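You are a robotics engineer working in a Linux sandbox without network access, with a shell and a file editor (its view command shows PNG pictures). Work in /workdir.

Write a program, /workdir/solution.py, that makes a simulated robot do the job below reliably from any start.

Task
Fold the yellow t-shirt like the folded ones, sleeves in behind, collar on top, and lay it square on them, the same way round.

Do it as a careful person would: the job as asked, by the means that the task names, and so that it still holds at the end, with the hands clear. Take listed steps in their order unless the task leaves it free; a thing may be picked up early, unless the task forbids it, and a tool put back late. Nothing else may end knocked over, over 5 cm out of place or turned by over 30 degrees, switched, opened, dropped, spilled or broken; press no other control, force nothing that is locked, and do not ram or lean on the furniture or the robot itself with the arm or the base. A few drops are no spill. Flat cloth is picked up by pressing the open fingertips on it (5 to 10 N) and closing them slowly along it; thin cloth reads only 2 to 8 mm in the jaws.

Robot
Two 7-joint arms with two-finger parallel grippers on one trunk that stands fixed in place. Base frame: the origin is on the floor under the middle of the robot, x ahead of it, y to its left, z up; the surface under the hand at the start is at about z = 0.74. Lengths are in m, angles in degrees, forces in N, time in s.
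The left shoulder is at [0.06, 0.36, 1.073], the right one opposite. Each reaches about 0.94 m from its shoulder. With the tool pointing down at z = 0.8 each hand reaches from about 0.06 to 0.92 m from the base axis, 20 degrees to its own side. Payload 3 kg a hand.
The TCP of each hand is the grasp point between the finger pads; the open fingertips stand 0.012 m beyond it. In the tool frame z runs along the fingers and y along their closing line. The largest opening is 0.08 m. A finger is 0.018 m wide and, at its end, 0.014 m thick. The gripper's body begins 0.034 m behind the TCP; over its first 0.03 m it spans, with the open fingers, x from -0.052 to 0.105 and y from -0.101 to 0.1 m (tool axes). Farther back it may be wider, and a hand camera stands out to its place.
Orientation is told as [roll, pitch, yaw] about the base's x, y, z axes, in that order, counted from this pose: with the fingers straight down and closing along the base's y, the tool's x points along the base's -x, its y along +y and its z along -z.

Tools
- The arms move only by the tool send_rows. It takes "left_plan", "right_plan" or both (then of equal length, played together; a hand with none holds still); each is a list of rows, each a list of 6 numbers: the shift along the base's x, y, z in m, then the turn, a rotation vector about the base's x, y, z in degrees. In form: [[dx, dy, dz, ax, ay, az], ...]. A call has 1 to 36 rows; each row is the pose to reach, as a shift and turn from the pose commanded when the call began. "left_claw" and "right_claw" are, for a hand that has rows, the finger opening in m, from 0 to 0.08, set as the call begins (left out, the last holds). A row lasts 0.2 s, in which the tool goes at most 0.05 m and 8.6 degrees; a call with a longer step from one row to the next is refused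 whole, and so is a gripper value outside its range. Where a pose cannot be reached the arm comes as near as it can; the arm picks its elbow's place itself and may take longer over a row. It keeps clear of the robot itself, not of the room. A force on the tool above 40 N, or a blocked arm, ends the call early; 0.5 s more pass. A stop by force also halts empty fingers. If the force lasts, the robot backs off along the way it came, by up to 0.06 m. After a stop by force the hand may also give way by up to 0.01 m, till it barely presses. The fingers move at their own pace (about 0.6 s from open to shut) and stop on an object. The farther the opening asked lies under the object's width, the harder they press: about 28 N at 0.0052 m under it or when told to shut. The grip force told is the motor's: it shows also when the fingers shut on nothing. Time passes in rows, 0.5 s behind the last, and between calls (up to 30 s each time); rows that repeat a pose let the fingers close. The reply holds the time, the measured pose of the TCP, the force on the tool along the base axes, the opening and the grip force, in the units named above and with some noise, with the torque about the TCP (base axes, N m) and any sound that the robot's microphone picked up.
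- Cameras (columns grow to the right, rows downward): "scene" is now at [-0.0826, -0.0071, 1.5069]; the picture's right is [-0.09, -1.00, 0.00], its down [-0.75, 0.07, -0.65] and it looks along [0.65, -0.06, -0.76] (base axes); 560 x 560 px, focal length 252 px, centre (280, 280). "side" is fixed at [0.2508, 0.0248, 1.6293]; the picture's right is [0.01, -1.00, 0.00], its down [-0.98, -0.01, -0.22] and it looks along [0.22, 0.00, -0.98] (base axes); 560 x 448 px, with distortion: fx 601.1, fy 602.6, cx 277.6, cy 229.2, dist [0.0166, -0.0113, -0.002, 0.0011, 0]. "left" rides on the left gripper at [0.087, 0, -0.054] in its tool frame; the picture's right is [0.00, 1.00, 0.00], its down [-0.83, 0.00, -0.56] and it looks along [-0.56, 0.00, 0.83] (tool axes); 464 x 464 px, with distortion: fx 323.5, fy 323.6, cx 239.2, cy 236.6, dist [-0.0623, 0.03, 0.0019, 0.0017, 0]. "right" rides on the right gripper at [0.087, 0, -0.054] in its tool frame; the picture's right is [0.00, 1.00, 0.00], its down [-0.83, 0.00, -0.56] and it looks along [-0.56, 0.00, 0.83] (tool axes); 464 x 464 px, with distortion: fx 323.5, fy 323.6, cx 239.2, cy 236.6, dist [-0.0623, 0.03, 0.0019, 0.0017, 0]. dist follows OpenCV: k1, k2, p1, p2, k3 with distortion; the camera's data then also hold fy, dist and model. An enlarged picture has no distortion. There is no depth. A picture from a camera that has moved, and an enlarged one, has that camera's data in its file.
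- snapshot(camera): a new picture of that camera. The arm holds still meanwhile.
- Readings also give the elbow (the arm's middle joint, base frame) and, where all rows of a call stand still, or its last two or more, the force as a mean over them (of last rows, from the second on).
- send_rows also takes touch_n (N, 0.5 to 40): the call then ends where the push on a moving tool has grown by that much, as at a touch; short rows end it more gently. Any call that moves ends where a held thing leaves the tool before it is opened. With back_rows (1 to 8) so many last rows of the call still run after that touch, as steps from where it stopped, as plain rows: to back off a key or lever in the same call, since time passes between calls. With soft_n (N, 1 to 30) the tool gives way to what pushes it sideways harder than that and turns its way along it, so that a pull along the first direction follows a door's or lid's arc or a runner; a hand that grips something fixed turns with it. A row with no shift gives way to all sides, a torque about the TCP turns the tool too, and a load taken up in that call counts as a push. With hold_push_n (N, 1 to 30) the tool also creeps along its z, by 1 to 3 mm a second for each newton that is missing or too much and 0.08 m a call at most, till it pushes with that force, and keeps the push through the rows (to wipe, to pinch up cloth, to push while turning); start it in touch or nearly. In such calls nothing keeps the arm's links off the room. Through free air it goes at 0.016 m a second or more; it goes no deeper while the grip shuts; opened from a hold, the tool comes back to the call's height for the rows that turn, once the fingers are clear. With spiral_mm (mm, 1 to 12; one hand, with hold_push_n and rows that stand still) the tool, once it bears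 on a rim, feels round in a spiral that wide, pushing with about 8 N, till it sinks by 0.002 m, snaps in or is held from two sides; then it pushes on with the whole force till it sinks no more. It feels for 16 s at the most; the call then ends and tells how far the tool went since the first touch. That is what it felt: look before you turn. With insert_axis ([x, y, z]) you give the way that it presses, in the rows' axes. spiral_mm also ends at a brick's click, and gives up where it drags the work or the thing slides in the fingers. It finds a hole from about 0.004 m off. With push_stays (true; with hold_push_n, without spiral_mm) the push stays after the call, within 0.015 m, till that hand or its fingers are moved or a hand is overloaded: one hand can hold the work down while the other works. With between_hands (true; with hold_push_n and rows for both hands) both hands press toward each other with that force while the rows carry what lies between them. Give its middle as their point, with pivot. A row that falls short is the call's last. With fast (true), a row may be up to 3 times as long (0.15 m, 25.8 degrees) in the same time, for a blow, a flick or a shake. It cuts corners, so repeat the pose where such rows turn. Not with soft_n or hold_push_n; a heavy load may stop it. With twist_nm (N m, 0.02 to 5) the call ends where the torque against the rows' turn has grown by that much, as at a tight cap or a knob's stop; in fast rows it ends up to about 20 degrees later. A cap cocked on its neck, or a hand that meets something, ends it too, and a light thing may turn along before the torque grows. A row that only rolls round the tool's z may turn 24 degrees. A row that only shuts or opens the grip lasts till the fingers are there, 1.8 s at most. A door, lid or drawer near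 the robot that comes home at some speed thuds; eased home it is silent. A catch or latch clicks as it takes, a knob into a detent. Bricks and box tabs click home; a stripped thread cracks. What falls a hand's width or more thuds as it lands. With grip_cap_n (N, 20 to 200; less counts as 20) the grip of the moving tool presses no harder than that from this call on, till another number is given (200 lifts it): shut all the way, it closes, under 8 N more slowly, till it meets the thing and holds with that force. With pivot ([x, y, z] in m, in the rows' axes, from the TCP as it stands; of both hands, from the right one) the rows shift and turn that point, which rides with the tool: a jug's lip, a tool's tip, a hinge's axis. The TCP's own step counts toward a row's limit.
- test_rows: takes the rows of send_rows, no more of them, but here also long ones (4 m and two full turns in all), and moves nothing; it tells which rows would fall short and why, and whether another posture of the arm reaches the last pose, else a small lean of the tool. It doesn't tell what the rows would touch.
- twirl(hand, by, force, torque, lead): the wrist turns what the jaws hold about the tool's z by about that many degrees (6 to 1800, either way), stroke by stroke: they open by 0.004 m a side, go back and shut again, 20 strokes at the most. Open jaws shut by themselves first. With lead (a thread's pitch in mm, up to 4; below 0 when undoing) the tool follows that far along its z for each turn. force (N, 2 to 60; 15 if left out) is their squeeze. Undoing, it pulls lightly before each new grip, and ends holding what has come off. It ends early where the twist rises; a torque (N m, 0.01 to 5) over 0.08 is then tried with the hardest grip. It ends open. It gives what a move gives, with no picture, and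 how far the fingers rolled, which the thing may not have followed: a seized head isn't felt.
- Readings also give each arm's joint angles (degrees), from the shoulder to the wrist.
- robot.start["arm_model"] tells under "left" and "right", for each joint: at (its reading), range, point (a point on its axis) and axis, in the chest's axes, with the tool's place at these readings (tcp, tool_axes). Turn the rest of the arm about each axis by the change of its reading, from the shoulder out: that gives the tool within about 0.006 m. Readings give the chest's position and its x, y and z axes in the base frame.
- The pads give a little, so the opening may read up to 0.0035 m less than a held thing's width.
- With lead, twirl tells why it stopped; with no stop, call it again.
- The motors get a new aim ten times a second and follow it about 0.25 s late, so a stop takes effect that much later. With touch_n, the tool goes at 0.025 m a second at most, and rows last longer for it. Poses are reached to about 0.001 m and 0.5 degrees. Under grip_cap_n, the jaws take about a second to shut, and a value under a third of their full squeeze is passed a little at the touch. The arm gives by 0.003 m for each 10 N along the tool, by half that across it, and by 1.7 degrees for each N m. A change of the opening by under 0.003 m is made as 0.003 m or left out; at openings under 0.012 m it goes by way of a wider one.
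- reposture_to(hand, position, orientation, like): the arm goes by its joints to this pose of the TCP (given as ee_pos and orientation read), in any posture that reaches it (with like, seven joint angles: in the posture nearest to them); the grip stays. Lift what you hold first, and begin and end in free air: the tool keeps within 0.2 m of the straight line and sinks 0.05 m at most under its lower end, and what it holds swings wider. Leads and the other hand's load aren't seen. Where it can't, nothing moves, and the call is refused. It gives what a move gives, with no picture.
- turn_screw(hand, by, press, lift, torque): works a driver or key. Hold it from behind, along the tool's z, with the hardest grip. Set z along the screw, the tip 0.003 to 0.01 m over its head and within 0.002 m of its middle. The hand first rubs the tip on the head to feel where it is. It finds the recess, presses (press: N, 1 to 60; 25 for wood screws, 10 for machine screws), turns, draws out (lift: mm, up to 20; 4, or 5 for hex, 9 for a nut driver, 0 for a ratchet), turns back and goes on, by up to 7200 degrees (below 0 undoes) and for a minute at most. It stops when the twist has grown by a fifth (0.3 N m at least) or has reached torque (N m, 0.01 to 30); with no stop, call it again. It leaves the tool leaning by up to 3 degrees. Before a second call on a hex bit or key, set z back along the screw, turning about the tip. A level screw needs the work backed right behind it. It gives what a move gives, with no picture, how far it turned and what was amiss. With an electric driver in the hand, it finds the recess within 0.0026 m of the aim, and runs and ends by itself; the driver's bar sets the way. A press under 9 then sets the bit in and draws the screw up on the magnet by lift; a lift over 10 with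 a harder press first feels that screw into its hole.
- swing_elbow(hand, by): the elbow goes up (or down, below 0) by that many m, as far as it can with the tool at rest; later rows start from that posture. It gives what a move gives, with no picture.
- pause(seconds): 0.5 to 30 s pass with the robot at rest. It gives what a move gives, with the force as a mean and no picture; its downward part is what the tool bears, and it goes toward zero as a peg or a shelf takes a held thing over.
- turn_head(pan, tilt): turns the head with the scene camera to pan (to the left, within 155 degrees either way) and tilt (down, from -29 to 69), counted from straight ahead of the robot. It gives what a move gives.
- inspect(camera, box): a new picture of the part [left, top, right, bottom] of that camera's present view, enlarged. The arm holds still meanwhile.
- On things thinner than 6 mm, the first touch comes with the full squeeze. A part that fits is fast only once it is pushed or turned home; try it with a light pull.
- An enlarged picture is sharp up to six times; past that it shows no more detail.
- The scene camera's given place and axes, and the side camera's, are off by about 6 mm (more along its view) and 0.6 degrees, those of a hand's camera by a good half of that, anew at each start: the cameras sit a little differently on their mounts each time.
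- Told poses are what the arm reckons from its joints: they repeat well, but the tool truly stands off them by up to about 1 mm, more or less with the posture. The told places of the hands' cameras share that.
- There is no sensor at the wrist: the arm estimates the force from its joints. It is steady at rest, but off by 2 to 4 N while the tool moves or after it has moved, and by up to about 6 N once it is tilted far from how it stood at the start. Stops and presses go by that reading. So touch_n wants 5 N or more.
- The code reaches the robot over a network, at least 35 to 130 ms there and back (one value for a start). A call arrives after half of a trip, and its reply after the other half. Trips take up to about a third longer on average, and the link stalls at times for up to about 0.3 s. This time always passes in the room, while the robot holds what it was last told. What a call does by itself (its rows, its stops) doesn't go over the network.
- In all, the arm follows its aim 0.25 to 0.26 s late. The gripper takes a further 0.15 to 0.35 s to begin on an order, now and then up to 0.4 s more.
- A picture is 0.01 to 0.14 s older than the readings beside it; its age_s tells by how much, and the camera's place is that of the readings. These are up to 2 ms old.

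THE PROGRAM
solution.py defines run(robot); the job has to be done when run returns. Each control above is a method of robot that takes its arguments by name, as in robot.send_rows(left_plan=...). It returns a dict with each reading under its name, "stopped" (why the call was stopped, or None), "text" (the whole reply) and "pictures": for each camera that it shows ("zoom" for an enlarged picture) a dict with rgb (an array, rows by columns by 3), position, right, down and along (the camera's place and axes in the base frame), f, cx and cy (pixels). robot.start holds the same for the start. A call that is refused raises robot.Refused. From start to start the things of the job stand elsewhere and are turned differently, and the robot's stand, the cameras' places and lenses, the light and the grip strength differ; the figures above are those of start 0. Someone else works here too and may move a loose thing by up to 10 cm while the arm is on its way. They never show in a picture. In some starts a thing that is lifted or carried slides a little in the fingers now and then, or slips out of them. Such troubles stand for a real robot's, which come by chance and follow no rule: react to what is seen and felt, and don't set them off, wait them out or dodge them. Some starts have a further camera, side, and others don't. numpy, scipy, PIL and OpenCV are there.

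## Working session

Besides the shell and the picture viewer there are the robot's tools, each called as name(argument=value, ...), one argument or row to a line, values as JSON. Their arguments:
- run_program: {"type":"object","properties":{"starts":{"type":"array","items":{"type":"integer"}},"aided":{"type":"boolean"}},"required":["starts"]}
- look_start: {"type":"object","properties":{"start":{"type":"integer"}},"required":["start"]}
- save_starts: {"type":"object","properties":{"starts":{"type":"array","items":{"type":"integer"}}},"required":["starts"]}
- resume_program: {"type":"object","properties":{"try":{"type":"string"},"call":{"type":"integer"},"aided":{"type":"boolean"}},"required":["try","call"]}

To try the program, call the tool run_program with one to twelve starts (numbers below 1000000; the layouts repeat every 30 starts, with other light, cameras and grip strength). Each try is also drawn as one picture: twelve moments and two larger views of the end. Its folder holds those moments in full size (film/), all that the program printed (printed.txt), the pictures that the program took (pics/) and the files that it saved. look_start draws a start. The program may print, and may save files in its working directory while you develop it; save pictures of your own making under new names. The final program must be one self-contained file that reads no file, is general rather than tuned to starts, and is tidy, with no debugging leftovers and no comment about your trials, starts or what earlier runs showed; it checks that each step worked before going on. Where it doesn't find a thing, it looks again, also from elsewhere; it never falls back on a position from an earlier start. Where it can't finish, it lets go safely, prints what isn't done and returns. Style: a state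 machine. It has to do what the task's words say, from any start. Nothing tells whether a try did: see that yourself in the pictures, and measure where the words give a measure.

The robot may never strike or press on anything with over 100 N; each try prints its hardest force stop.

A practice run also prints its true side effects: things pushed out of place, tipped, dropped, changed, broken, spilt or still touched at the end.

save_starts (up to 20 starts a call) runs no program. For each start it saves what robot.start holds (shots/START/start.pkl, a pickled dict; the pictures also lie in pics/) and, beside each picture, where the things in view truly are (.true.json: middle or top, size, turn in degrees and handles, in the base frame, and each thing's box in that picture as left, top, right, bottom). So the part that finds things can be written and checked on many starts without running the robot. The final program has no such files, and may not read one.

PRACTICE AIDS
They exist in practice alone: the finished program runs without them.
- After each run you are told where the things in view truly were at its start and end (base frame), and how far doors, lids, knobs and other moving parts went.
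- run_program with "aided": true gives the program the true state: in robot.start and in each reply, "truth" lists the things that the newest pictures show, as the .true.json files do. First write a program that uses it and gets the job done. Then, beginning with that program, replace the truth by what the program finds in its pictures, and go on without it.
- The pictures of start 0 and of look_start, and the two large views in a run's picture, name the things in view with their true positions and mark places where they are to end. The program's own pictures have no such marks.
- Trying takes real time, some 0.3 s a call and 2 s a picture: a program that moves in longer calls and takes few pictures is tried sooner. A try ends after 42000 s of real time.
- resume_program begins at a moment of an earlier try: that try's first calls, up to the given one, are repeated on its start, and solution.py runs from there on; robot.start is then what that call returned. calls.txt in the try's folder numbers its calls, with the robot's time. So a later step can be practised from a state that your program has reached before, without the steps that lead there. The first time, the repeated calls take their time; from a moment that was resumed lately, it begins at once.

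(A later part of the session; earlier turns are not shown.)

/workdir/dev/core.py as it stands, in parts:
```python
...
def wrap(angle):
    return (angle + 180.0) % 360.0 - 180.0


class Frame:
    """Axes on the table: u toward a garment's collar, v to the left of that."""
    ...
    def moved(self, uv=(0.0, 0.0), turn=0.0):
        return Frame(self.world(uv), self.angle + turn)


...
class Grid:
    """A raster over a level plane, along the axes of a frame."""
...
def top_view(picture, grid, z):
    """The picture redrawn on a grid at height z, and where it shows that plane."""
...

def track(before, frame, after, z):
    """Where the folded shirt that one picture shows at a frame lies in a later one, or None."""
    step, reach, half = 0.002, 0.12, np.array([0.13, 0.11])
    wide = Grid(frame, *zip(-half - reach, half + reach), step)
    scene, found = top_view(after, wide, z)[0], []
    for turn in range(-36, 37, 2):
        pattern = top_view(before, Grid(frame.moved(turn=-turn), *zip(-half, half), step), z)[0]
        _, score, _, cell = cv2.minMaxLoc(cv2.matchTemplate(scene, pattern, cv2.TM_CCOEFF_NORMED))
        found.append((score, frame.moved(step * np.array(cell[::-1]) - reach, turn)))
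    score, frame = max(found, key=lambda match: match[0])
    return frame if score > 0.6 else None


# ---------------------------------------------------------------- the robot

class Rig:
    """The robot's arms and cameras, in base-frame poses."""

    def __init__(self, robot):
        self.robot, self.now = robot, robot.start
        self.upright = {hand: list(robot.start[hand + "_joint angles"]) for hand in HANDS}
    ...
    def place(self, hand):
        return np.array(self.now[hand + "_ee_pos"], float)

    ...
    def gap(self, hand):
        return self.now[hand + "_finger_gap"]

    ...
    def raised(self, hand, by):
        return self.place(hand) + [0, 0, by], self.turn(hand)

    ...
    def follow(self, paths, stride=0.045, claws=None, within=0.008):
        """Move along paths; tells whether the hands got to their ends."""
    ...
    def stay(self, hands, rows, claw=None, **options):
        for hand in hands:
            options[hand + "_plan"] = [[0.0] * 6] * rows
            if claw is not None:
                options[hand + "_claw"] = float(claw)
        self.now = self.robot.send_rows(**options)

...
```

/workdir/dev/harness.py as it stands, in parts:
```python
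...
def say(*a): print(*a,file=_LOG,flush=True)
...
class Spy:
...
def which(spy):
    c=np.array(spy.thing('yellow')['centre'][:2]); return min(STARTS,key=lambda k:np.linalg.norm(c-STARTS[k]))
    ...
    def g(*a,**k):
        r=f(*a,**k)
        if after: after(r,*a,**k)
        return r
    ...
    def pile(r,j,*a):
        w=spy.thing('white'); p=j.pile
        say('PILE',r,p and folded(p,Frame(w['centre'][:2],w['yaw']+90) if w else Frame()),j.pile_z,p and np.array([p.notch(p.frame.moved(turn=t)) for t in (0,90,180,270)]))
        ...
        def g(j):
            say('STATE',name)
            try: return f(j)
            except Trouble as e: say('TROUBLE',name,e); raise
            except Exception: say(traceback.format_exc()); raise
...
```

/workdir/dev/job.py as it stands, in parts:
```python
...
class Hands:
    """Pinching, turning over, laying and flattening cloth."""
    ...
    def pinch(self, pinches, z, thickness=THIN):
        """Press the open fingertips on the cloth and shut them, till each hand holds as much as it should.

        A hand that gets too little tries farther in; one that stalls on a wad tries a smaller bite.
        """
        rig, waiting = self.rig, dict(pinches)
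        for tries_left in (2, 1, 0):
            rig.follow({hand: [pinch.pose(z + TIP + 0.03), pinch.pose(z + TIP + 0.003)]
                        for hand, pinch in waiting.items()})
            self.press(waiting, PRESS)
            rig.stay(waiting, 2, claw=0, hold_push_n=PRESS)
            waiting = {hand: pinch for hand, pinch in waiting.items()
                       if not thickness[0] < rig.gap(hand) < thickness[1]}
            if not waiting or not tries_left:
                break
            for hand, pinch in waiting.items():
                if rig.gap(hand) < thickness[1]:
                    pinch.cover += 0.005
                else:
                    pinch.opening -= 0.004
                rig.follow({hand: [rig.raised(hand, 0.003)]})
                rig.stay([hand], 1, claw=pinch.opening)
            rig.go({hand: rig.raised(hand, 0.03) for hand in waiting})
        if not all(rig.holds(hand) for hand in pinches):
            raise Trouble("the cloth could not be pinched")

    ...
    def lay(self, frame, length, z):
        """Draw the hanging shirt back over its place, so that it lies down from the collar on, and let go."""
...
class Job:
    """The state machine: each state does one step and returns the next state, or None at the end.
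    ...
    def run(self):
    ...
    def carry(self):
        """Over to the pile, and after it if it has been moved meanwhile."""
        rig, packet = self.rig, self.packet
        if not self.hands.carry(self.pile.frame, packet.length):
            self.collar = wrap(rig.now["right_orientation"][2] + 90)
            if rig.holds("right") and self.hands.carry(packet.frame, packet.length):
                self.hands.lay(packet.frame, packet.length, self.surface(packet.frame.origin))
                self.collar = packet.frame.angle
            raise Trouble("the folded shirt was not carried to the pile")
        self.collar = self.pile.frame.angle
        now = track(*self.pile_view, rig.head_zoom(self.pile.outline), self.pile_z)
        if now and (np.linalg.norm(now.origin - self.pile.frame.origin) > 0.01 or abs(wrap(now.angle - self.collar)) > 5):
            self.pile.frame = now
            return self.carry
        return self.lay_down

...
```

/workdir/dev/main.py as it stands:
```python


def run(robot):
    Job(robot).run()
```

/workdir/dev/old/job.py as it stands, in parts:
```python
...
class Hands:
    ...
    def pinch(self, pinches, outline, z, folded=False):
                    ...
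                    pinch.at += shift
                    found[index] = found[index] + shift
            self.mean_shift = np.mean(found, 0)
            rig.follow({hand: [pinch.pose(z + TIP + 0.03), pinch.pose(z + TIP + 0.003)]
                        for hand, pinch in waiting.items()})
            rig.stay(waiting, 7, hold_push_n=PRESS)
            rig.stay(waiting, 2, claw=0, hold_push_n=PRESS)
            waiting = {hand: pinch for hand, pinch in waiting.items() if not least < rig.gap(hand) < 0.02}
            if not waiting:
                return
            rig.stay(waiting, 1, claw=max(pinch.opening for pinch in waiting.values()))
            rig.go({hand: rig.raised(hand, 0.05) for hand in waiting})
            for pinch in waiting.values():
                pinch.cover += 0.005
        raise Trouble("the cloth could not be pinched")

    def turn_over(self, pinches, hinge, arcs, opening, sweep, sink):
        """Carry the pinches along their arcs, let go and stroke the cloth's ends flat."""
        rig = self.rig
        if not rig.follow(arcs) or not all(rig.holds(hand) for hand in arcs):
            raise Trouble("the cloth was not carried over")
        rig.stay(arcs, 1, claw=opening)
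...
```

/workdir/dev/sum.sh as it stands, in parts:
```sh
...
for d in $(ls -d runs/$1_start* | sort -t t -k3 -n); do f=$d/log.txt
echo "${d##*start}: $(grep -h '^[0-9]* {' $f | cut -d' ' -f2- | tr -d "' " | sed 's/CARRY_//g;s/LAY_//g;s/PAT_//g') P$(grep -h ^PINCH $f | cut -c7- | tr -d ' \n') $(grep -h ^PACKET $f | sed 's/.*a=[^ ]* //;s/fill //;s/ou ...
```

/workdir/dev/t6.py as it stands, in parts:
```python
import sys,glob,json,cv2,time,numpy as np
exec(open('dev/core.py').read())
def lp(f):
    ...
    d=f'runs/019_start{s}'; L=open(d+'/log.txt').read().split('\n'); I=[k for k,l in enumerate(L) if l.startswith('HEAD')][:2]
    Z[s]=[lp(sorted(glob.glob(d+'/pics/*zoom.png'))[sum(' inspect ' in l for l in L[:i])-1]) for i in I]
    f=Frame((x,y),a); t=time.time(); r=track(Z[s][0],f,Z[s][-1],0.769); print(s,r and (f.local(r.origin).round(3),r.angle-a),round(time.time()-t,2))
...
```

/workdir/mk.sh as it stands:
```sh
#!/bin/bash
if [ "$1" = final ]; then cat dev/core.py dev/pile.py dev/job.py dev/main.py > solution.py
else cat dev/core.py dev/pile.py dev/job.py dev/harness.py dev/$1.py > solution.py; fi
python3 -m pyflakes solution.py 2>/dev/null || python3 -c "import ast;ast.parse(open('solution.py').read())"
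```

View /workdir/pics/m.png

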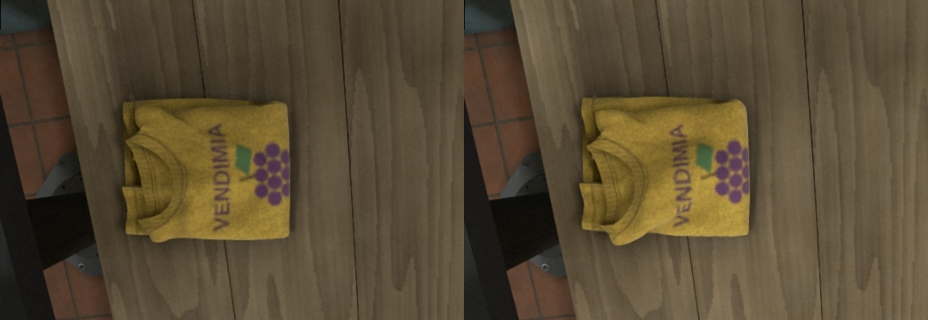

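```bash
cd /workdir; python3 - <<'E'
p='dev/job.py'; s=open(p).read()
def rep(a,b):
    global s
    assert s.count(a)==1,(s.count(a),a); s=s.replace(a,b)
rep('''            if not waiting or not tries_left:
                break
            for hand, pinch in waiting.items():
                if rig.gap(hand) < thickness[1]:
                    pinch.cover += 0.005
                else:
                    pinch.opening -= 0.004
                rig.follow({hand: [rig.raised(hand, 0.003)]})
                rig.stay([hand], 1, claw=pinch.opening)
''','''            if not waiting:
                return
            stalled = [hand for hand in waiting if rig.gap(hand) >= thickness[1]]
            rig.follow({hand: 3 * [rig.raised(hand, 0.003)] for hand in waiting})
            if not tries_left:
                break
            for hand, pinch in waiting.items():
                if hand in stalled:
                    pinch.opening -= 0.004
                else:
                    pinch.cover += 0.005
                rig.stay([hand], 1, claw=pinch.opening)
''')
open(p,'w').write(s)
E
cat > dev/e12.py <<'E'
def experiment(spy):
    k=which(spy)
    V={12:None,19:('arc',2,'right',3),20:('arc',2,'left',6),22:('arc',2,'right',8),23:('arc',2,'left',11),25:('arc',0,'left',4),28:('arc',0,'right',9),
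       0:('arc',1,'right',8),1:('arc',1,'left',5),2:('lay',(0.035,0),8),6:('lay',(-0.01,0.035),0),7:('lift',)}[k]
    say(k,dict(f=V)); n=[0]; follow=Rig.follow; lay=Hands.lay; over=Hands.turn_over
    def drop(g,h): g.stay([h],2,claw=0.03); g.stay([h],2,claw=0); say('DROPPED',h,g.gap(h))
    if V and V[0]=='arc':
        def turn_over(s,pinches,hinge,arcs,*a,**kw):
            if n[0]==V[1]:
                def f(g,paths,*a,**kw):
                    Rig.follow=follow; g.follow({h:p[:V[3]] for h,p in paths.items()},within=0.025); drop(g,V[2]); return False
                Rig.follow=f
            n[0]+=1
            return over(s,pinches,hinge,arcs,*a,**kw)
        Hands.turn_over=turn_over
    if V and V[0]=='lay':
        def l(s,frame,*a):
            Hands.lay=lay; return lay(s,frame.moved(V[1],V[2]),*a)
        Hands.lay=l
    if V and V[0]=='lift':
        def f(g,paths,*a,**kw):
            if list(paths)==['right'] and g.gap('right')<0.012 and paths['right'][-1][0][2]>0.95:
                Rig.follow=follow; p=paths['right'][0]; g.follow({'right':[(g.place('right')+0.5*(p[0]-g.place('right')),p[1])]}); drop(g,'right'); return False
            return follow(g,paths,*a,**kw)
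        Rig.follow=f
    Job(spy).run()
E
./mk.sh e11; python3 dev/mock.py 2>&1 | tail -1; ./mk.sh e12
```

```text
The shirt lies folded on the pile.
```

run_program(
  starts=[132,79,80,82,83,85,88,60,61,62,66,67],
  aided=true,
)

```text
start 132: the program ran to its end; ended at 193 s after 118 calls; force stops 0; side effects: none; picture: runs/026_start132/film.png
truly, at the start (base frame, m): yellow t-shirt middle [0.566, 0.069, 0.742], its own corners (two of the hem, then the upper outer ends) [[0.313, -0.062, 0.742], [0.361, 0.268, 0.742], [0.717, 0.302, 0.743], [0.643, -0.197, 0.743]], the middle of its top edge [0.767, 0.039, 0.742], 100% lying open; folded white t-shirt middle [0.543, -0.373, 0.771], turned -61.0 degrees; folded red t-shirt middle [0.549, -0.368, 0.75], turned -64.0 degrees
truly, at the end (base frame, m): yellow t-shirt middle [0.523, -0.377, 0.795], its own corners (two of the hem, then the upper outer ends) [[0.601, -0.349, 0.8], [0.61, -0.362, 0.797], [0.543, -0.308, 0.804], [0.473, -0.347, 0.791]], the middle of its top edge [0.613, -0.324, 0.791], 25% lying open; folded white t-shirt middle [0.543, -0.373, 0.771], turned -61.0 degrees; folded red t-shirt middle [0.549, -0.368, 0.75], turned -64.0 degrees
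The shirt lies folded on the pile.

start 79: the program ran to its end; ended at 247 s after 143 calls; force stops 0; side effects: none; picture: runs/026_start79/film.png
truly, at the start (base frame, m): yellow t-shirt middle [0.568, -0.042, 0.742], its own corners (two of the hem, then the upper outer ends) [[0.345, -0.219, 0.742], [0.329, 0.114, 0.742], [0.671, 0.216, 0.743], [0.695, -0.288, 0.743]], the middle of its top edge [0.771, -0.032, 0.742], 100% lying open; folded white t-shirt middle [0.471, -0.521, 0.771], turned -78.0 degrees; folded red t-shirt middle [0.482, -0.509, 0.75], turned -81.0 degrees
truly, at the end (base frame, m): yellow t-shirt middle [0.459, -0.519, 0.793], its own corners (two of the hem, then the upper outer ends) [[0.542, -0.475, 0.792], [0.548, -0.511, 0.792], [0.5, -0.47, 0.794], [0.413, -0.441, 0.79]], the middle of its top edge [0.559, -0.495, 0.783], 27% lying open; folded white t-shirt middle [0.471, -0.521, 0.771], turned -78.0 degrees; folded red t-shirt middle [0.482, -0.509, 0.75], turned -81.0 degrees
The shirt lies folded on the pile.

start 80: the program ran to its end; ended at 302 s after 195 calls; force stops 0; side effects: none; picture: runs/026_start80/film.png
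truly, at the start (base frame, m): yellow t-shirt middle [0.492, -0.007, 0.742], its own corners (two of the hem, then the upper outer ends) [[0.269, -0.185, 0.742], [0.252, 0.148, 0.742], [0.594, 0.251, 0.743], [0.62, -0.253, 0.743]], the middle of its top edge [0.695, 0.004, 0.742], 100% lying open; folded white t-shirt middle [0.528, -0.578, 0.771], turned -116.0 degrees; folded red t-shirt middle [0.537, -0.574, 0.75], turned -119.0 degrees
truly, at the end (base frame, m): yellow t-shirt middle [0.488, -0.617, 0.807], its own corners (two of the hem, then the upper outer ends) [[0.499, -0.596, 0.783], [0.449, -0.627, 0.783], [0.526, -0.639, 0.797], [0.496, -0.551, 0.797]], the middle of its top edge [0.534, -0.642, 0.783], 19% lying open; folded white t-shirt middle [0.528, -0.578, 0.771], turned -116.0 degrees; folded red t-shirt middle [0.537, -0.574, 0.75], turned -119.0 degrees
Not done: the folded shirt is not on the pile (the shirt does not lie folded with its front on top).

start 82: the simulator could not run this start; take another

start 83: the program ran to its end; ended at 219 s after 122 calls; force stops 0; side effects: none; picture: runs/026_start83/film.png
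truly, at the start (base frame, m): yellow t-shirt middle [0.567, -0.033, 0.742], its own corners (two of the hem, then the upper outer ends) [[0.37, -0.239, 0.742], [0.309, 0.089, 0.742], [0.634, 0.236, 0.743], [0.726, -0.26, 0.743]], the middle of its top edge [0.766, 0.004, 0.742], 100% lying open; folded white t-shirt middle [0.401, -0.39, 0.771], turned -96.0 degrees; folded red t-shirt middle [0.411, -0.393, 0.75], turned -99.0 degrees
truly, at the end (base frame, m): yellow t-shirt middle [0.39, -0.39, 0.796], its own corners (two of the hem, then the upper outer ends) [[0.489, -0.402, 0.802], [0.493, -0.437, 0.796], [0.433, -0.355, 0.805], [0.366, -0.342, 0.795]], the middle of its top edge [0.49, -0.394, 0.802], 25% lying open; folded white t-shirt middle [0.401, -0.39, 0.771], turned -96.0 degrees; folded red t-shirt middle [0.411, -0.393, 0.75], turned -99.0 degrees
The shirt lies folded on the pile.

start 85: the program ran to its end; ended at 217 s after 140 calls; force stops 0; side effects: none; picture: runs/026_start85/film.png
truly, at the start (base frame, m): yellow t-shirt middle [0.57, 0.04, 0.742], its own corners (two of the hem, then the upper outer ends) [[0.419, -0.202, 0.742], [0.292, 0.106, 0.742], [0.58, 0.317, 0.743], [0.772, -0.15, 0.743]], the middle of its top edge [0.757, 0.117, 0.742], 100% lying open; folded white t-shirt middle [0.5, -0.508, 0.771], turned -77.0 degrees; folded red t-shirt middle [0.51, -0.495, 0.75], turned -80.0 degrees
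truly, at the end (base frame, m): yellow t-shirt middle [0.488, -0.507, 0.793], its own corners (two of the hem, then the upper outer ends) [[0.584, -0.46, 0.794], [0.58, -0.509, 0.798], [0.506, -0.457, 0.803], [0.441, -0.467, 0.793]], the middle of its top edge [0.579, -0.477, 0.808], 26% lying open; folded white t-shirt middle [0.5, -0.508, 0.771], turned -77.0 degrees; folded red t-shirt middle [0.51, -0.495, 0.75], turned -80.0 degrees
The shirt lies folded on the pile.

start 88: the program ran to its end; ended at 225 s after 133 calls; force stops 0; side effects: none; picture: runs/026_start88/film.png
truly, at the start (base frame, m): yellow t-shirt middle [0.546, 0.044, 0.742], its own corners (two of the hem, then the upper outer ends) [[0.288, -0.077, 0.742], [0.349, 0.25, 0.742], [0.705, 0.271, 0.743], [0.613, -0.225, 0.743]], the middle of its top edge [0.745, 0.007, 0.742], 100% lying open; folded white t-shirt middle [0.493, -0.438, 0.771], turned -113.0 degrees; folded red t-shirt middle [0.502, -0.434, 0.75], turned -115.0 degrees
truly, at the end (base frame, m): yellow t-shirt middle [0.481, -0.422, 0.793], its own corners (two of the hem, then the upper outer ends) [[0.564, -0.457, 0.803], [0.551, -0.47, 0.796], [0.529, -0.384, 0.802], [0.48, -0.367, 0.791]], the middle of its top edge [0.581, -0.452, 0.803], 26% lying open; folded white t-shirt middle [0.493, -0.438, 0.771], turned -113.0 degrees; folded red t-shirt middle [0.502, -0.434, 0.75], turned -115.0 degrees
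The shirt lies folded on the pile.

start 60: the program ran to its end; ended at 215 s after 121 calls; force stops 0; side effects: none; picture: runs/026_start60/film.png
truly, at the start (base frame, m): yellow t-shirt middle [0.536, -0.012, 0.742], its own corners (two of the hem, then the upper outer ends) [[0.277, -0.131, 0.742], [0.341, 0.196, 0.742], [0.698, 0.213, 0.743], [0.6, -0.282, 0.743]], the middle of its top edge [0.735, -0.052, 0.742], 100% lying open; folded white t-shirt middle [0.461, -0.406, 0.771], turned -108.0 degrees; folded red t-shirt middle [0.471, -0.405, 0.75], turned -110.0 degrees
truly, at the end (base frame, m): yellow t-shirt middle [0.463, -0.398, 0.792], its own corners (two of the hem, then the upper outer ends) [[0.565, -0.389, 0.791], [0.539, -0.437, 0.794], [0.513, -0.365, 0.797], [0.502, -0.327, 0.782]], the middle of its top edge [0.553, -0.433, 0.79], 27% lying open; folded white t-shirt middle [0.461, -0.406, 0.771], turned -108.0 degrees; folded red t-shirt middle [0.471, -0.405, 0.75], turned -110.0 degrees
Not done: the folded shirt does not lie square on the pile.

start 61: the program ran to its end; ended at 239 s after 142 calls; force stops 0; side effects: none; picture: runs/026_start61/film.png
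truly, at the start (base frame, m): yellow t-shirt middle [0.541, 0.019, 0.742], its own corners (two of the hem, then the upper outer ends) [[0.317, -0.157, 0.742], [0.302, 0.176, 0.742], [0.645, 0.277, 0.743], [0.667, -0.228, 0.743]], the middle of its top edge [0.744, 0.028, 0.742], 100% lying open; folded white t-shirt middle [0.465, -0.525, 0.771], turned -57.0 degrees; folded red t-shirt middle [0.47, -0.52, 0.75], turned -60.0 degrees
truly, at the end (base frame, m): yellow t-shirt middle [0.451, -0.525, 0.794], its own corners (two of the hem, then the upper outer ends) [[0.509, -0.447, 0.794], [0.526, -0.496, 0.793], [0.463, -0.461, 0.806], [0.406, -0.499, 0.79]], the middle of its top edge [0.543, -0.469, 0.784], 26% lying open; folded white t-shirt middle [0.465, -0.525, 0.771], turned -57.0 degrees; folded red t-shirt middle [0.47, -0.52, 0.75], turned -60.0 degrees
The shirt lies folded on the pile.

start 62: the program ran to its end; ended at 242 s after 147 calls; force stops 0; side effects: none; picture: runs/026_start62/film.png
truly, at the start (base frame, m): yellow t-shirt middle [0.563, -0.078, 0.742], its own corners (two of the hem, then the upper outer ends) [[0.335, -0.248, 0.742], [0.329, 0.085, 0.742], [0.673, 0.177, 0.743], [0.682, -0.328, 0.743]], the middle of its top edge [0.766, -0.074, 0.742], 100% lying open; folded white t-shirt middle [0.464, -0.439, 0.771], turned -81.0 degrees; folded red t-shirt middle [0.475, -0.427, 0.75], turned -83.0 degrees
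truly, at the end (base frame, m): yellow t-shirt middle [0.463, -0.438, 0.796], its own corners (two of the hem, then the upper outer ends) [[0.549, -0.42, 0.793], [0.564, -0.466, 0.792], [0.494, -0.397, 0.804], [0.441, -0.361, 0.794]], the middle of its top edge [0.568, -0.433, 0.791], 26% lying open; folded white t-shirt middle [0.464, -0.439, 0.771], turned -81.0 degrees; folded red t-shirt middle [0.475, -0.427, 0.75], turned -83.0 degrees
The shirt lies folded on the pile.

start 66: the program ran to its end; ended at 279 s after 192 calls; force stops 0; side effects: none; picture: runs/026_start66/film.png
truly, at the start (base frame, m): yellow t-shirt middle [0.515, -0.051, 0.742], its own corners (two of the hem, then the upper outer ends) [[0.303, -0.242, 0.742], [0.267, 0.089, 0.742], [0.601, 0.212, 0.743], [0.657, -0.289, 0.743]], the middle of its top edge [0.717, -0.029, 0.742], 100% lying open; folded white t-shirt middle [0.462, -0.502, 0.771], turned -62.0 degrees; folded red t-shirt middle [0.469, -0.497, 0.75], turned -65.0 degrees
truly, at the end (base frame, m): yellow t-shirt middle [0.499, -0.484, 0.805], its own corners (two of the hem, then the upper outer ends) [[0.473, -0.462, 0.783], [0.519, -0.511, 0.785], [0.613, -0.499, 0.758], [0.536, -0.373, 0.778]], the middle of its top edge [0.528, -0.456, 0.804], 21% lying open; folded white t-shirt middle [0.462, -0.502, 0.771], turned -62.0 degrees; folded red t-shirt middle [0.469, -0.497, 0.75], turned -65.0 degrees
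Not done: the folded shirt is not on the pile (the shirt does not lie folded with its front on top).

start 67: the program ran to its end; ended at 265 s after 151 calls; force stops 0; side effects: none; picture: runs/026_start67/film.png
truly, at the start (base frame, m): yellow t-shirt middle [0.546, -0.055, 0.742], its own corners (two of the hem, then the upper outer ends) [[0.317, -0.225, 0.742], [0.312, 0.108, 0.742], [0.657, 0.199, 0.743], [0.665, -0.305, 0.743]], the middle of its top edge [0.749, -0.052, 0.742], 100% lying open
truly, at the end (base frame, m): yellow t-shirt middle [0.438, -0.539, 0.793], its own corners (two of the hem, then the upper outer ends) [[0.513, -0.488, 0.799], [0.512, -0.523, 0.799], [0.467, -0.484, 0.804], [0.407, -0.513, 0.797]], the middle of its top edge [0.533, -0.499, 0.782], 26% lying open; folded white t-shirt middle [0.418, -0.55, 0.771], turned -74.0 degrees; folded red t-shirt middle [0.427, -0.539, 0.75], turned -77.0 degrees
Not done: the folded shirt does not lie square on the pile.
```

```bash
cd /workdir; ls runs | grep 026; for s in 132 79 80 83 85 88 60 61 62 66 67; do f=runs/026_start$s/log.txt; echo "$s $(head -1 $f): $(grep -E '^(STATE|DROPPED|TROUBLE|FIT|BEYOND|HALF|PINCH|PACKET|LAID|Trace)' $f | sed -E 's/STATE /> /;s/fill //;s/d=\[0. 0.\] a=0.0//;s/ out [^ ]*//;s/ top [^ ]*//;s/bare 0//;s/FIT \[[^]]*\]/F/;s/TROUBLE [^ ]* (.{22}).*/T:\1/;s/0\.([0-9]{3})/\1/g;s/PINCH /P/' | tr '\n' ' ' | sed 's/> find_pile > find_shirt//;s/> confirm_pile//;s/> carry//g;s/> lay_down//g;s/  */ /g' | cut -c1-900)"; done; python3 dev/shots.py 026 6 300 PACKET:0,LAID:0,LAID:-1 132 79 80 83 85 88 60 61 62 66 67
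```

```text
026_start132
026_start60
026_start61
026_start62
026_start66
026_start67
026_start79
026_start80
026_start82
026_start83
026_start85
026_start88
132 12 {'f': None}:  > fold_side P[3.8, 3.4] > check_side F 721 F 0.97 BEYOND -006 > fold_side P[2.7, 3.4] > check_side F 589 F 915 BEYOND -0.01 > fold_half P[3.8, 3.0] > check_half F 399 HALF 015 0.51 > find_packet PACKET 225x177 0.97 > pick_up P[8.7] LAID d=[-006 -001] a=-4.7 208x172 0.95 off 020 > smooth LAID d=[-005 007] a=-3.1 211x179 0.97 off 015 > flatten > check_pile LAID d=[-0.01 006] a=-3.5 216x180 0.96 off 018 
79 19 {'f': ('arc', 2, 'right', 3)}:  > fold_side P[3.4, 3.4] > check_side F 0.73 F 985 BEYOND -002 > fold_side P[3.9, 3.1] > check_side F 642 F 0.97 BEYOND -002 > fold_half P[2.8, 2.8] DROPPED right 0.0 T:the cloth was not carr > recover > check_half F 965 HALF 242 0.99 > check_side F 645 F 957 BEYOND -004 > fold_half P[3.6, 2.8] > check_half F 0.36 HALF 012 0.54 > find_packet PACKET 233x191 0.97 > pick_up P[6.2] LAID d=[001 003] a=3.7 216x173 0.96 off 015 > smooth LAID d=[0. 005] a=4.5 218x183 0.97 off 014 > flatten > check_pile LAID d=[-001 003] a=4.5 225x187 0.96 off 014 
80 20 {'f': ('arc', 2, 'left', 6)}:  > fold_side P[3.7, 3.1] > check_side F 735 F 982 BEYOND -004 > fold_side P[3.1, 3.1] > check_side F 628 F 956 BEYOND -005 > fold_half P[3.1, 2.7] DROPPED left 0.0 T:the cloth was not carr > recover > check_half F 672 HALF 232 0.96 > tuck P[3.4] > check_half F 319 HALF 017 0.51 > find_packet PACKET 209x187 0.98 > pick_up P[9.2] LAID d=[023 005] a=0.0 212x159 0.91 off 028 bare 1 > smooth LAID d=[023 014] a=1.6 211x176 0.91 off 031 bare 1 LAID d=[022 015] a=1.7 209x181 0.92 off 031 > pick_up P[10.9] T:the shirt does not lie > recover > find_packet T:the shirt does not lie > recover > find_packet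 T:the shirt does not lie > recover > find_packet T:the shirt does not lie > recover > find_packet T:the shirt does not lie > recover > find_packet T:the shirt does not lie > recover > find_packet T:the shirt does not lie > recover > find_packet T:the shirt does not lie 
83 23 {'f': ('arc', 2, 'left', 11)}:  > fold_side P[3.8, 3.0] > check_side F 732 F 975 BEYOND -002 > fold_side P[3.0, 3.4] > check_side F 0.64 F 961 BEYOND 001 > fold_half P[2.3, 3.0] DROPPED left 0.0 > check_half F 424 HALF 018 0.53 > find_packet PACKET 224x193 0.96 > pick_up P[8.4] LAID d=[006 003] a=2.1 200x176 0.92 off 019 > smooth LAID d=[ 004 -004] a=0.1 201x184 0.93 off 014 > flatten > check_pile LAID d=[ 003 -003] a=-0.7 209x185 0.93 off 010 
85 25 {'f': ('arc', 0, 'left', 4)}:  > fold_side P[3.4, 3.4] DROPPED left 0.0 T:the cloth was not carr > recover > check_side F 977 F 758 BEYOND None > find_shirt > fold_side P[3.4, 3.6] > check_side F 752 F 978 BEYOND -004 > fold_side P[3.6, 3.9] > check_side F 649 F 964 BEYOND 001 > fold_half P[2.8, 2.0] > check_half F 375 HALF 025 0.53 > find_packet PACKET 211x178 0.98 > pick_up P[9.0] LAID d=[ 006 -0. ] a=-1.0 205x173 0.94 off 017 > smooth LAID d=[004 004] a=0.9 206x182 0.95 off 015 > flatten > check_pile LAID d=[002 004] a=0.7 215x185 0.95 off 008 
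88 28 {'f': ('arc', 0, 'right', 9)}:  > fold_side P[3.3, 3.0] DROPPED right 0.0 > check_side F 728 F 0.97 BEYOND -002 > fold_side P[3.3, 3.3] > check_side F 612 F 934 BEYOND -005 > fold_half P[2.6, 2.6] > check_half F 421 HALF 021 0.51 > find_packet PACKET 209x182 0.98 > pick_up P[9.2] LAID d=[-003 005] a=-0.7 209x163 0.95 off 016 > smooth LAID d=[-005 009] a=1.2 208x177 0.98 off 014 LAID d=[-005 0.01 ] a=1.3 209x181 0.98 off 014 > flatten > check_pile LAID d=[-009 0.01 ] a=1.6 214x180 0.97 off 017 
60 0 {'f': ('arc', 1, 'right', 8)}:  > fold_side P[2.4, 3.9] > check_side F 709 F 962 BEYOND -011 > fold_side P[3.3, 3.3] DROPPED right 0.0 > check_side F 657 F 0.94 BEYOND 008 > fold_half P[2.7, 2.7] > check_half F 397 HALF 026 0.53 > find_packet PACKET 219x207 0.95 > pick_up P[7.2] LAID d=[006 005] a=5.9 202x182 0.95 off 026 > smooth LAID d=[007 0.01 ] a=5.2 203x195 0.94 off 026 > flatten > check_pile LAID d=[003 009] a=4.5 215x198 0.92 off 026 
61 1 {'f': ('arc', 1, 'left', 5)}:  > fold_side P[3.2, 4.1] > check_side F 717 F 975 BEYOND -009 > fold_side P[3.0, 3.0] DROPPED left 0.0 T:the cloth was not carr > recover > check_side F 953 F 674 BEYOND -017 > check_side F 704 F 953 BEYOND -009 > fold_side P[3.0, 3.0] > check_side F 603 F 0.94 BEYOND -002 > fold_half P[3.0, 2.7] > check_half F 333 HALF 009 0.54 > find_packet PACKET 223x182 0.98 > pick_up P[7.3] LAID d=[002 0. ] a=-0.4 214x174 0.98 off 007 > smooth LAID d=[0. 003] a=1.3 214x179 0.97 off 007 > flatten > check_pile LAID d=[-001 003] a=0.7 222x182 0.95 off 004 
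62 2 {'f': ('lay', (0.035, 0), 8)}:  > fold_side P[2.3, 2.9] > check_side F 751 F 973 BEYOND 005 > fold_side P[3.2, 2.9] > check_side F 663 F 963 BEYOND 006 > fold_half P[2.6, 2.6] > check_half F 412 HALF 0.0 0.55 > find_packet PACKET 231x200 0.97 > pick_up P[6.4] LAID d=[0.04 004] a=14.4 206x181 0.96 off 074 bare 1 > smooth LAID d=[034 003] a=14.7 202x190 0.96 off 072 bare 1 > pick_up P[8.4] LAID d=[014 004] a=-1.7 206x174 0.96 off 025 > smooth LAID d=[ 015 -001] a=-3.1 210x183 0.95 off 026 > flatten > check_pile LAID d=[009 0. ] a=-4.2 223x187 0.93 off 016 
66 6 {'f': ('lay', (-0.01, 0.035), 0)}:  > fold_side P[3.2, 3.4] > check_side F 745 F 0.98 BEYOND 001 > fold_side P[3.2, 3.4] > check_side F 0.67 F 956 BEYOND 006 > fold_half P[3.2, 2.9] > check_half F 378 HALF -0.01 0.53 > find_packet PACKET 228x200 0.97 > pick_up P[8.4] LAID d=[-006 039] a=2.9 211x175 0.96 off 049 bare 1 > smooth LAID d=[-008 0.04 ] a=4.2 213x182 0.96 off 049 bare 1 > pick_up P[8.8] LAID d=[-041 -041] a=22.3 192x177 0.91 off 098 bare 1 > smooth LAID d=[-044 -036] a=21.6 196x192 0.91 off 100 bare 1 > pick_up P[4.4] T:the shirt does not lie > recover > find_packet T:the shirt does not lie > recover > find_packet T:the shirt does not lie > recover > find_packet T:the shirt does not lie > recover > find_packet T:the shirt does not lie > recover > find_packet T:the shirt does not lie > recover > find_packet T:the shirt does not lie > recover > find_packet T:the shirt does not lie > recover 
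67 7 {'f': ('lift',)}:  > fold_side P[2.9, 3.4] > check_side F 738 F 973 BEYOND -001 > fold_side P[2.9, 3.8] > check_side F 642 F 953 BEYOND -002 > fold_half P[2.7, 3.2] > check_half F 359 HALF 018 0.53 > find_packet PACKET 222x186 0.97 > pick_up P[7.7] DROPPED right 0035 T:the folded shirt was n > recover > find_packet PACKET 218x189 0.96 > confirm_pile > pick_up P[7.0] LAID d=[005 002] a=0.5 206x178 0.96 off 014 bare 1 > smooth LAID d=[004 005] a=1.3 205x185 0.97 off 015 bare 1 > flatten > check_pile LAID d=[-001 004] a=1.2 211x186 0.96 off 009 bare 1 
```

View /workdir/pics/m.png

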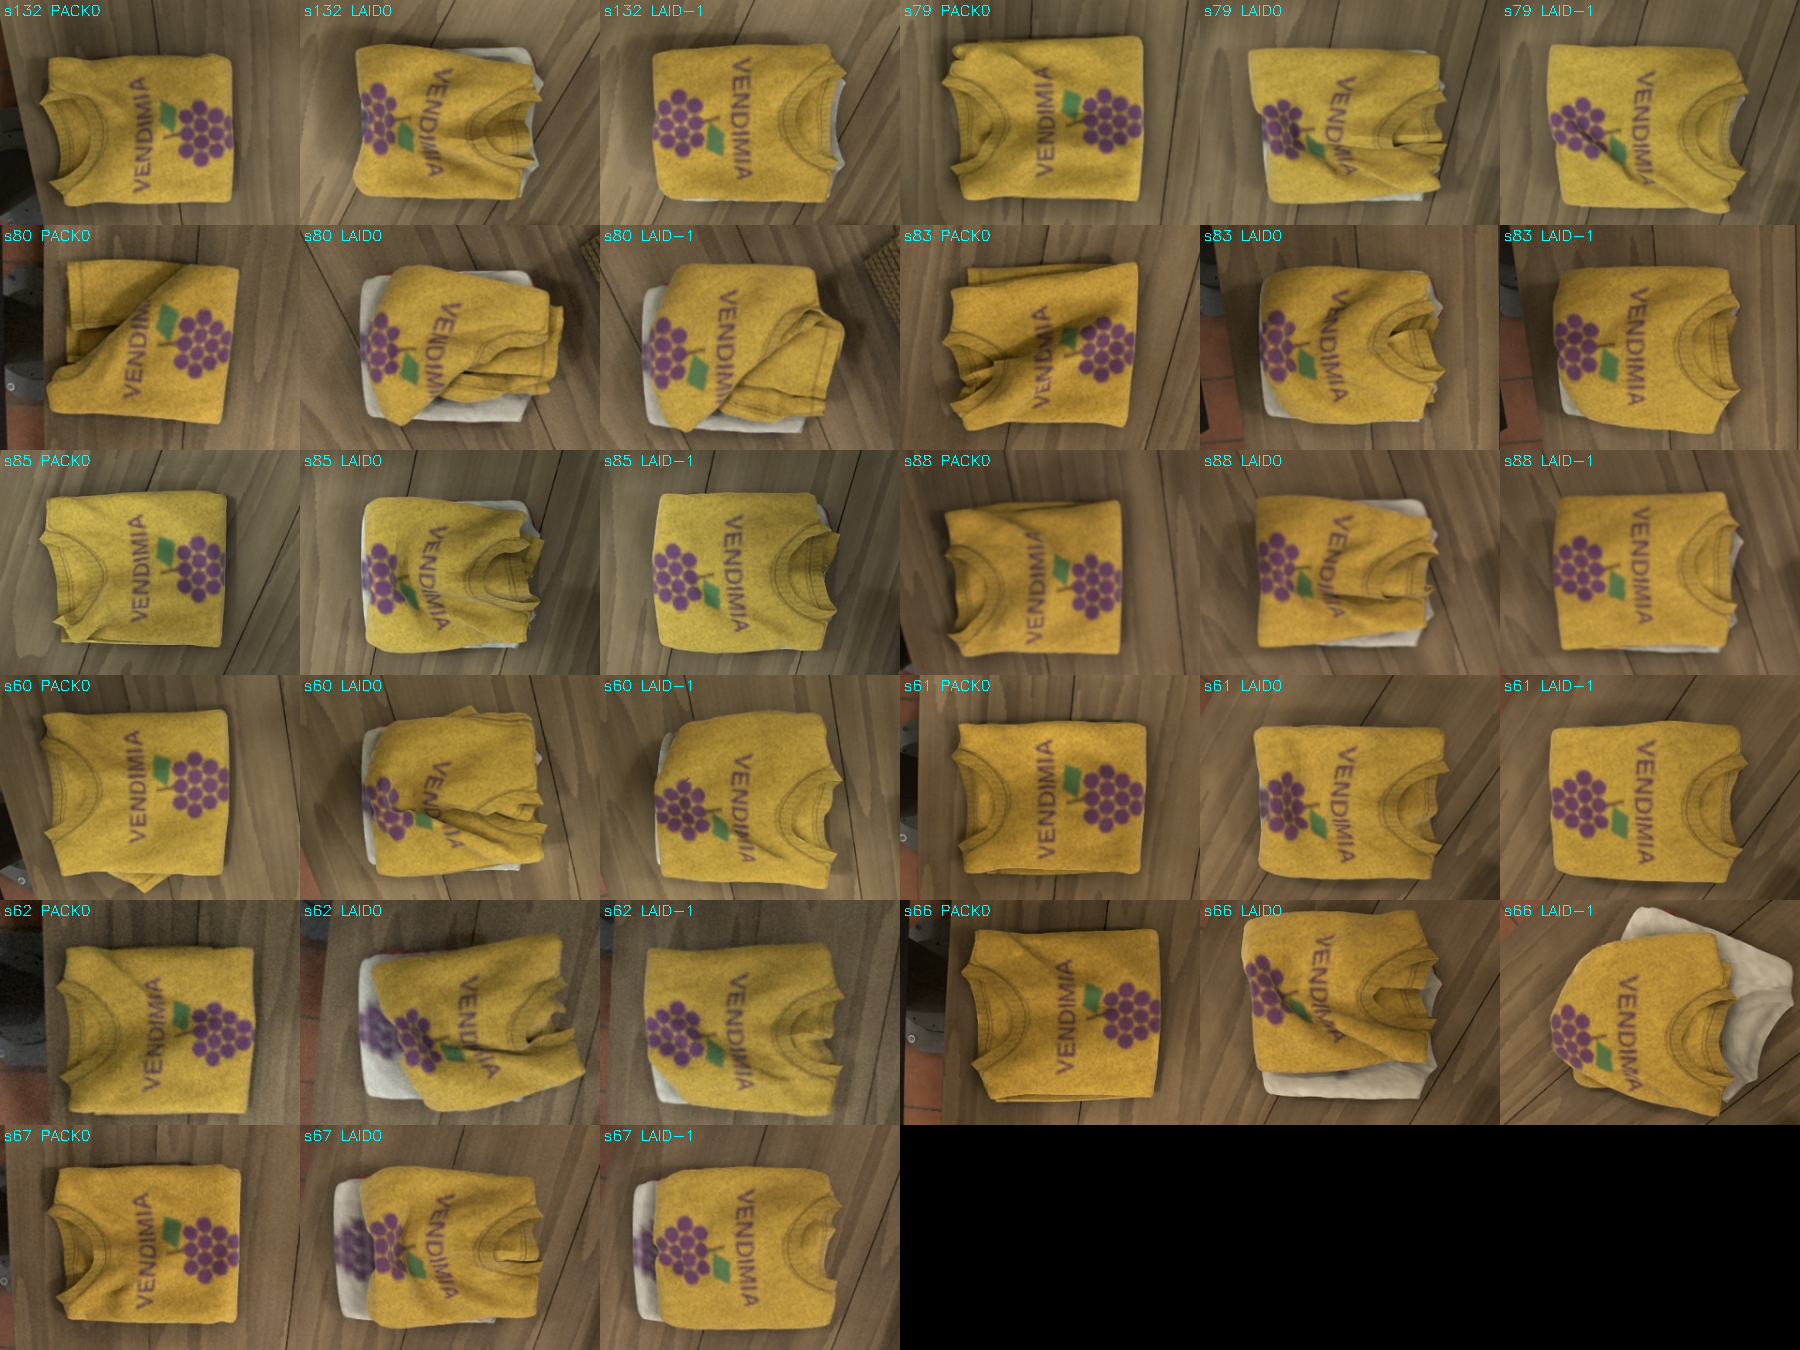

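```bash
cd /workdir; grep -H -E '^(HEAD|PILE)' runs/026_start6[267]/log.txt | cut -c15-170; grep -h ^HEAD runs/02[236]*/log.txt | sort | uniq -c; tail -3 runs/026_start82/log.txt | cut -c1-250; ls runs/026_start82; python3 - <<'E'
import glob,cv2,numpy as np
rows=[]
for s,n in ((67,4),(66,5)):
    z=sorted(glob.glob(f'runs/026_start{s}/pics/*zoom*.png')); print(s,[x[-12:-9] for x in z])
    z=z[-4:] if s==67 else z[5:9]
    rows.append(np.hstack([cv2.resize(cv2.imread(x),(380,380)) for x in z]))
cv2.imwrite('pics/m.png',np.vstack(rows))
E
```

```text
62/log.txt:PILE True d=[-0.002 -0.002] a=1.5 0.223x0.182 fill 0.95 0.7776451872031265 [0.01  0.    0.    0.001]
62/log.txt:PILE True d=[-0.002  0.006] a=1.6 0.223x0.183 fill 0.95 0.7754664509558099 [0.011 0.    0.    0.001]
62/log.txt:HEAD (array([0., 0.]), 0.0)
62/log.txt:HEAD (array([0., 0.]), 0.0)
66/log.txt:PILE True d=[-0.002  0.006] a=0.4 0.221x0.181 fill 0.96 0.7713877277084819 [0.01  0.    0.    0.001]
66/log.txt:PILE True d=[-0.001  0.005] a=0.4 0.224x0.183 fill 0.96 0.7692787947323327 [0.01  0.    0.    0.001]
66/log.txt:HEAD (array([0., 0.]), 0.0)
66/log.txt:HEAD (array([0., 0.]), 0.0)
66/log.txt:HEAD (array([0., 0.]), 0.0)
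67/log.txt:PILE True d=[-0.001  0.002] a=1.1 0.222x0.182 fill 0.95 0.7703720086494431 [0.01  0.    0.    0.001]
67/log.txt:PILE True d=[-0.001  0.002] a=1.1 0.223x0.182 fill 0.95 0.770232710161506 [0.01  0.    0.    0.001]
67/log.txt:PILE True d=[-0.001  0.002] a=1.1 0.223x0.182 fill 0.95 0.7683199004061173 [0.01  0.    0.001 0.001]
67/log.txt:HEAD (array([0.032, 0.   ]), 0.0)
67/log.txt:HEAD (array([0.028, 0.   ]), 0.0)
     39 HEAD (array([0., 0.]), 0.0)
      1 HEAD (array([0.028, 0.   ]), 0.0)
      1 HEAD (array([0.032, 0.   ]), 0.0)
#87 inspect {'camera': 'scene', 'box': [328, 186, 466, 324]}
HEAD (array([0., 0.]), 0.0)
STATE lay_down
log.txt
pics
printed.txt
solution.py
67 ['012', '031', '050', '081', '083', '094', '112', '123', '133', '135']
66 ['011', '029', '048', '071', '073', '084', '095', '127', '158', '170', '177', '184', '191', '198', '205', '212']
```

View /workdir/pics/m.png

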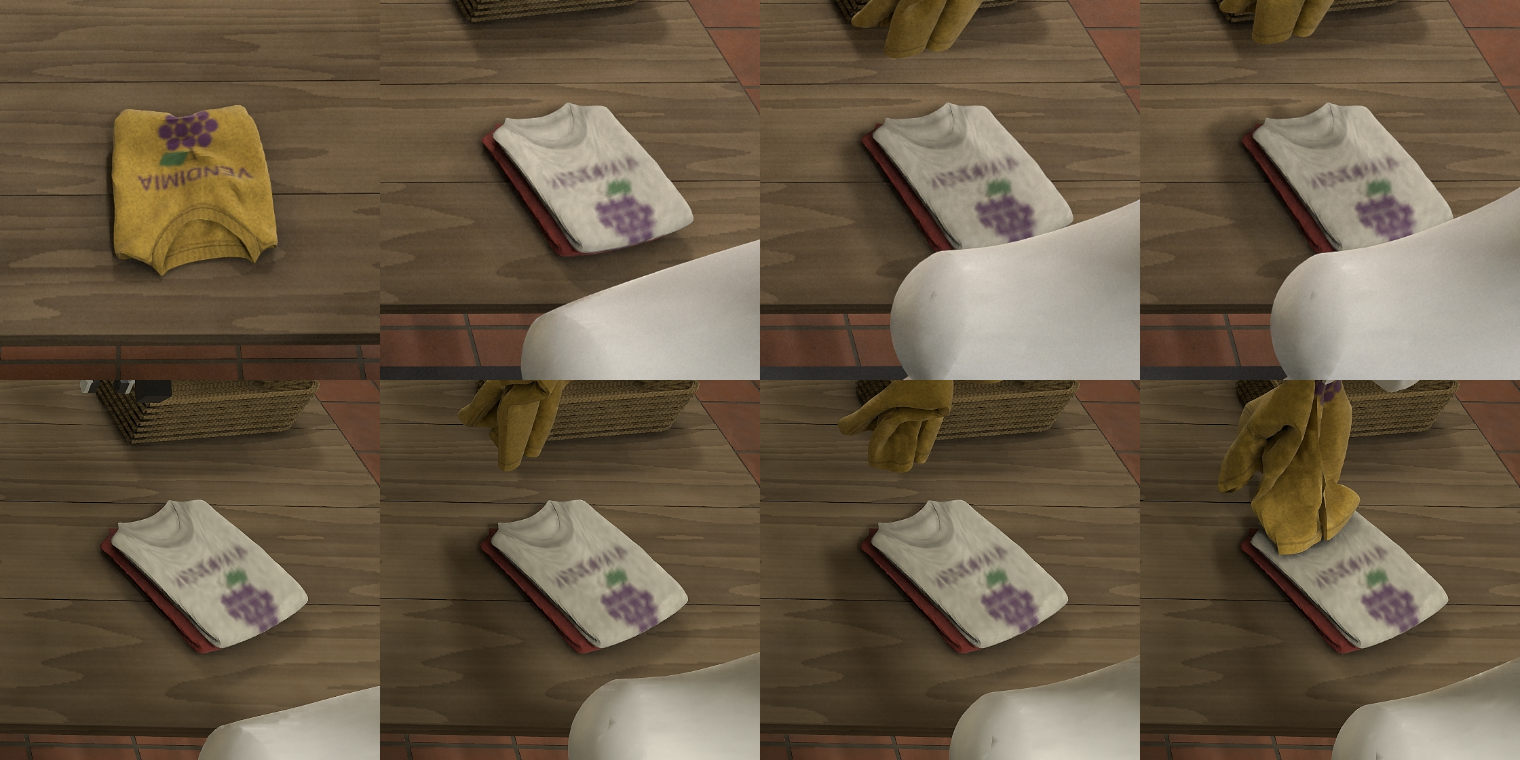

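```bash
cd /workdir; python3 - <<'E'
p='dev/core.py'; s=open(p).read()
a=s.index("def track("); b=s.index("# ---------------------------------------------------------------- the robot")
s=s[:a]+'''def track(before, frame, after, z):
    """Where the folded shirt that one picture shows at a frame lies in a later one.

    Only edges and print are compared, so that an arm or a shadow over a part of it does not count.
    """
    def detail(picture, turn, half):
        light = np.log(top_view(picture, Grid(frame.moved(turn=-turn), *zip(-half, half), step), z)[0] + 10)
        return cv2.GaussianBlur(light, (0, 0), 1.5) - cv2.GaussianBlur(light, (0, 0), 4)

    step, reach, half = 0.002, 0.12, np.array([0.13, 0.11])
    scene = detail(after, 0, half + reach)
    scores = {turn: cv2.matchTemplate(scene, detail(before, turn, half), cv2.TM_CCOEFF_NORMED)
              for turn in range(-36, 37, 2)}
    turn = max(scores, key=lambda turn: scores[turn].max())
    _, best, _, cell = cv2.minMaxLoc(scores[turn])
    unmoved = scores[0][round(reach / step), round(reach / step)]
    return frame.moved(step * np.array(cell[::-1]) - reach, turn) if best > max(0.3, 2 * unmoved) else frame


'''+s[b:]
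open(p,'w').write(s)
p='dev/job.py'; s=open(p).read()
a='''        if now and (np.linalg.norm(now.origin - self.pile.frame.origin) > 0.01 or abs(wrap(now.angle - self.collar)) > 5):'''
assert a in s
s=s.replace(a,'''        if np.linalg.norm(now.origin - self.pile.frame.origin) > 0.01 or abs(wrap(now.angle - self.collar)) > 5:''')
open(p,'w').write(s)
E
cat > dev/t7.py <<'E'
import glob,json,re,sys
src=open('dev/core.py').read().replace("    return frame.moved(step * np.array(cell","    DBG[:]=best,unmoved\n    return frame.moved(step * np.array(cell"); DBG=[]; exec(src)
def load(f):
    j=json.load(open(f[:-4]+'.json')); p={k:(np.array(v) if isinstance(v,list) else v) for k,v in j.items()}; p['rgb']=cv2.imread(f)[...,::-1].copy(); return p
W={0:(.462,-.406,-108),1:(.465,-.525,-57),2:(.464,-.439,-81),3:(.558,-.566,-108),4:(.496,-.504,-117),5:(.454,-.435,-79),6:(.462,-.502,-62),7:(.418,-.551,-74),8:(.462,-.554,-104),9:(.528,-.529,-85),10:(.457,-.482,-66),11:(.487,-.549,-104),12:(.543,-.373,-61),13:(.448,-.564,-67),14:(.441,-.578,-105),15:(.451,-.521,-73),16:(.495,-.558,-81),17:(.554,-.437,-97),18:(.463,-.47,-74),19:(.471,-.521,-78),20:(.528,-.578,-116),21:(.485,-.323,-92),22:(0,0,0),23:(.401,-.39,-96),24:(.488,-.419,-115),25:(.5,-.508,-77),26:(.545,-.472,-117),27:(.577,-.48,-79),28:(.493,-.438,-113),29:(.554,-.597,-64)}
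D=[]
for d in sorted(glob.glob('runs/02[236]_start*')):
    k=int(d.split('start')[1])%30
    if k==22: continue
    L=open(d+'/log.txt').read().split('\n'); z=sorted(glob.glob(d+'/pics/*zoom.png'))
    i=[n for n,l in enumerate(L) if l.startswith('HEAD')][0]; n=sum(' inspect ' in l for l in L[:i])
    D.append((d[5:],Frame(W[k][:2],W[k][2]+90),load(z[n-2]),load(z[n-1])))
r=[]
for name,f,a,b in D:
    g=track(a,f,b,0.77); r.append((round(DBG[1],2),round(DBG[0],2),name,g is f))
print(sorted(r)[:6],all(x[3] for x in r),len(r))
n=0;bad=0;S=[]
for na,fa,a,_ in D[::2]:
    for nb,fb,_,b in D[1::3]:
        if 0.02<np.linalg.norm(fa.origin-fb.origin)<0.1 and abs(fa.angle-fb.angle)<30:
            g=track(a,fa,b,0.77); e=np.linalg.norm(g.origin-fb.origin); n+=1; S.append(DBG[:])
            if e>0.035 or abs(g.angle-fb.angle)>4 or g is fa: bad+=1; print(na,nb,round(e,3),round(g.angle-fb.angle),np.round(DBG,2),g is fa)
print(n,bad,np.percentile(S,[0,10,50,100],axis=0).round(2).tolist())
E
python3 dev/t7.py
```

```text
[(np.float32(0.82), 0.82, '022_start74', True), (np.float32(0.82), 0.82, '026_start67', True), (np.float32(0.91), 0.91, '023_start127', True), (np.float32(0.91), 0.91, '023_start129', True), (np.float32(0.92), 0.92, '022_start68', True), (np.float32(0.92), 0.92, '022_start87', True)] True 35
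022_start77 022_start87 0.043 -2 [0.72 0.11] False
026_start66 023_start121 0.038 1 [ 0.88 -0.01] False
53 2 [[0.6, -0.31], [0.72, -0.07], [0.82, -0.0], [0.95, 0.38]]
```

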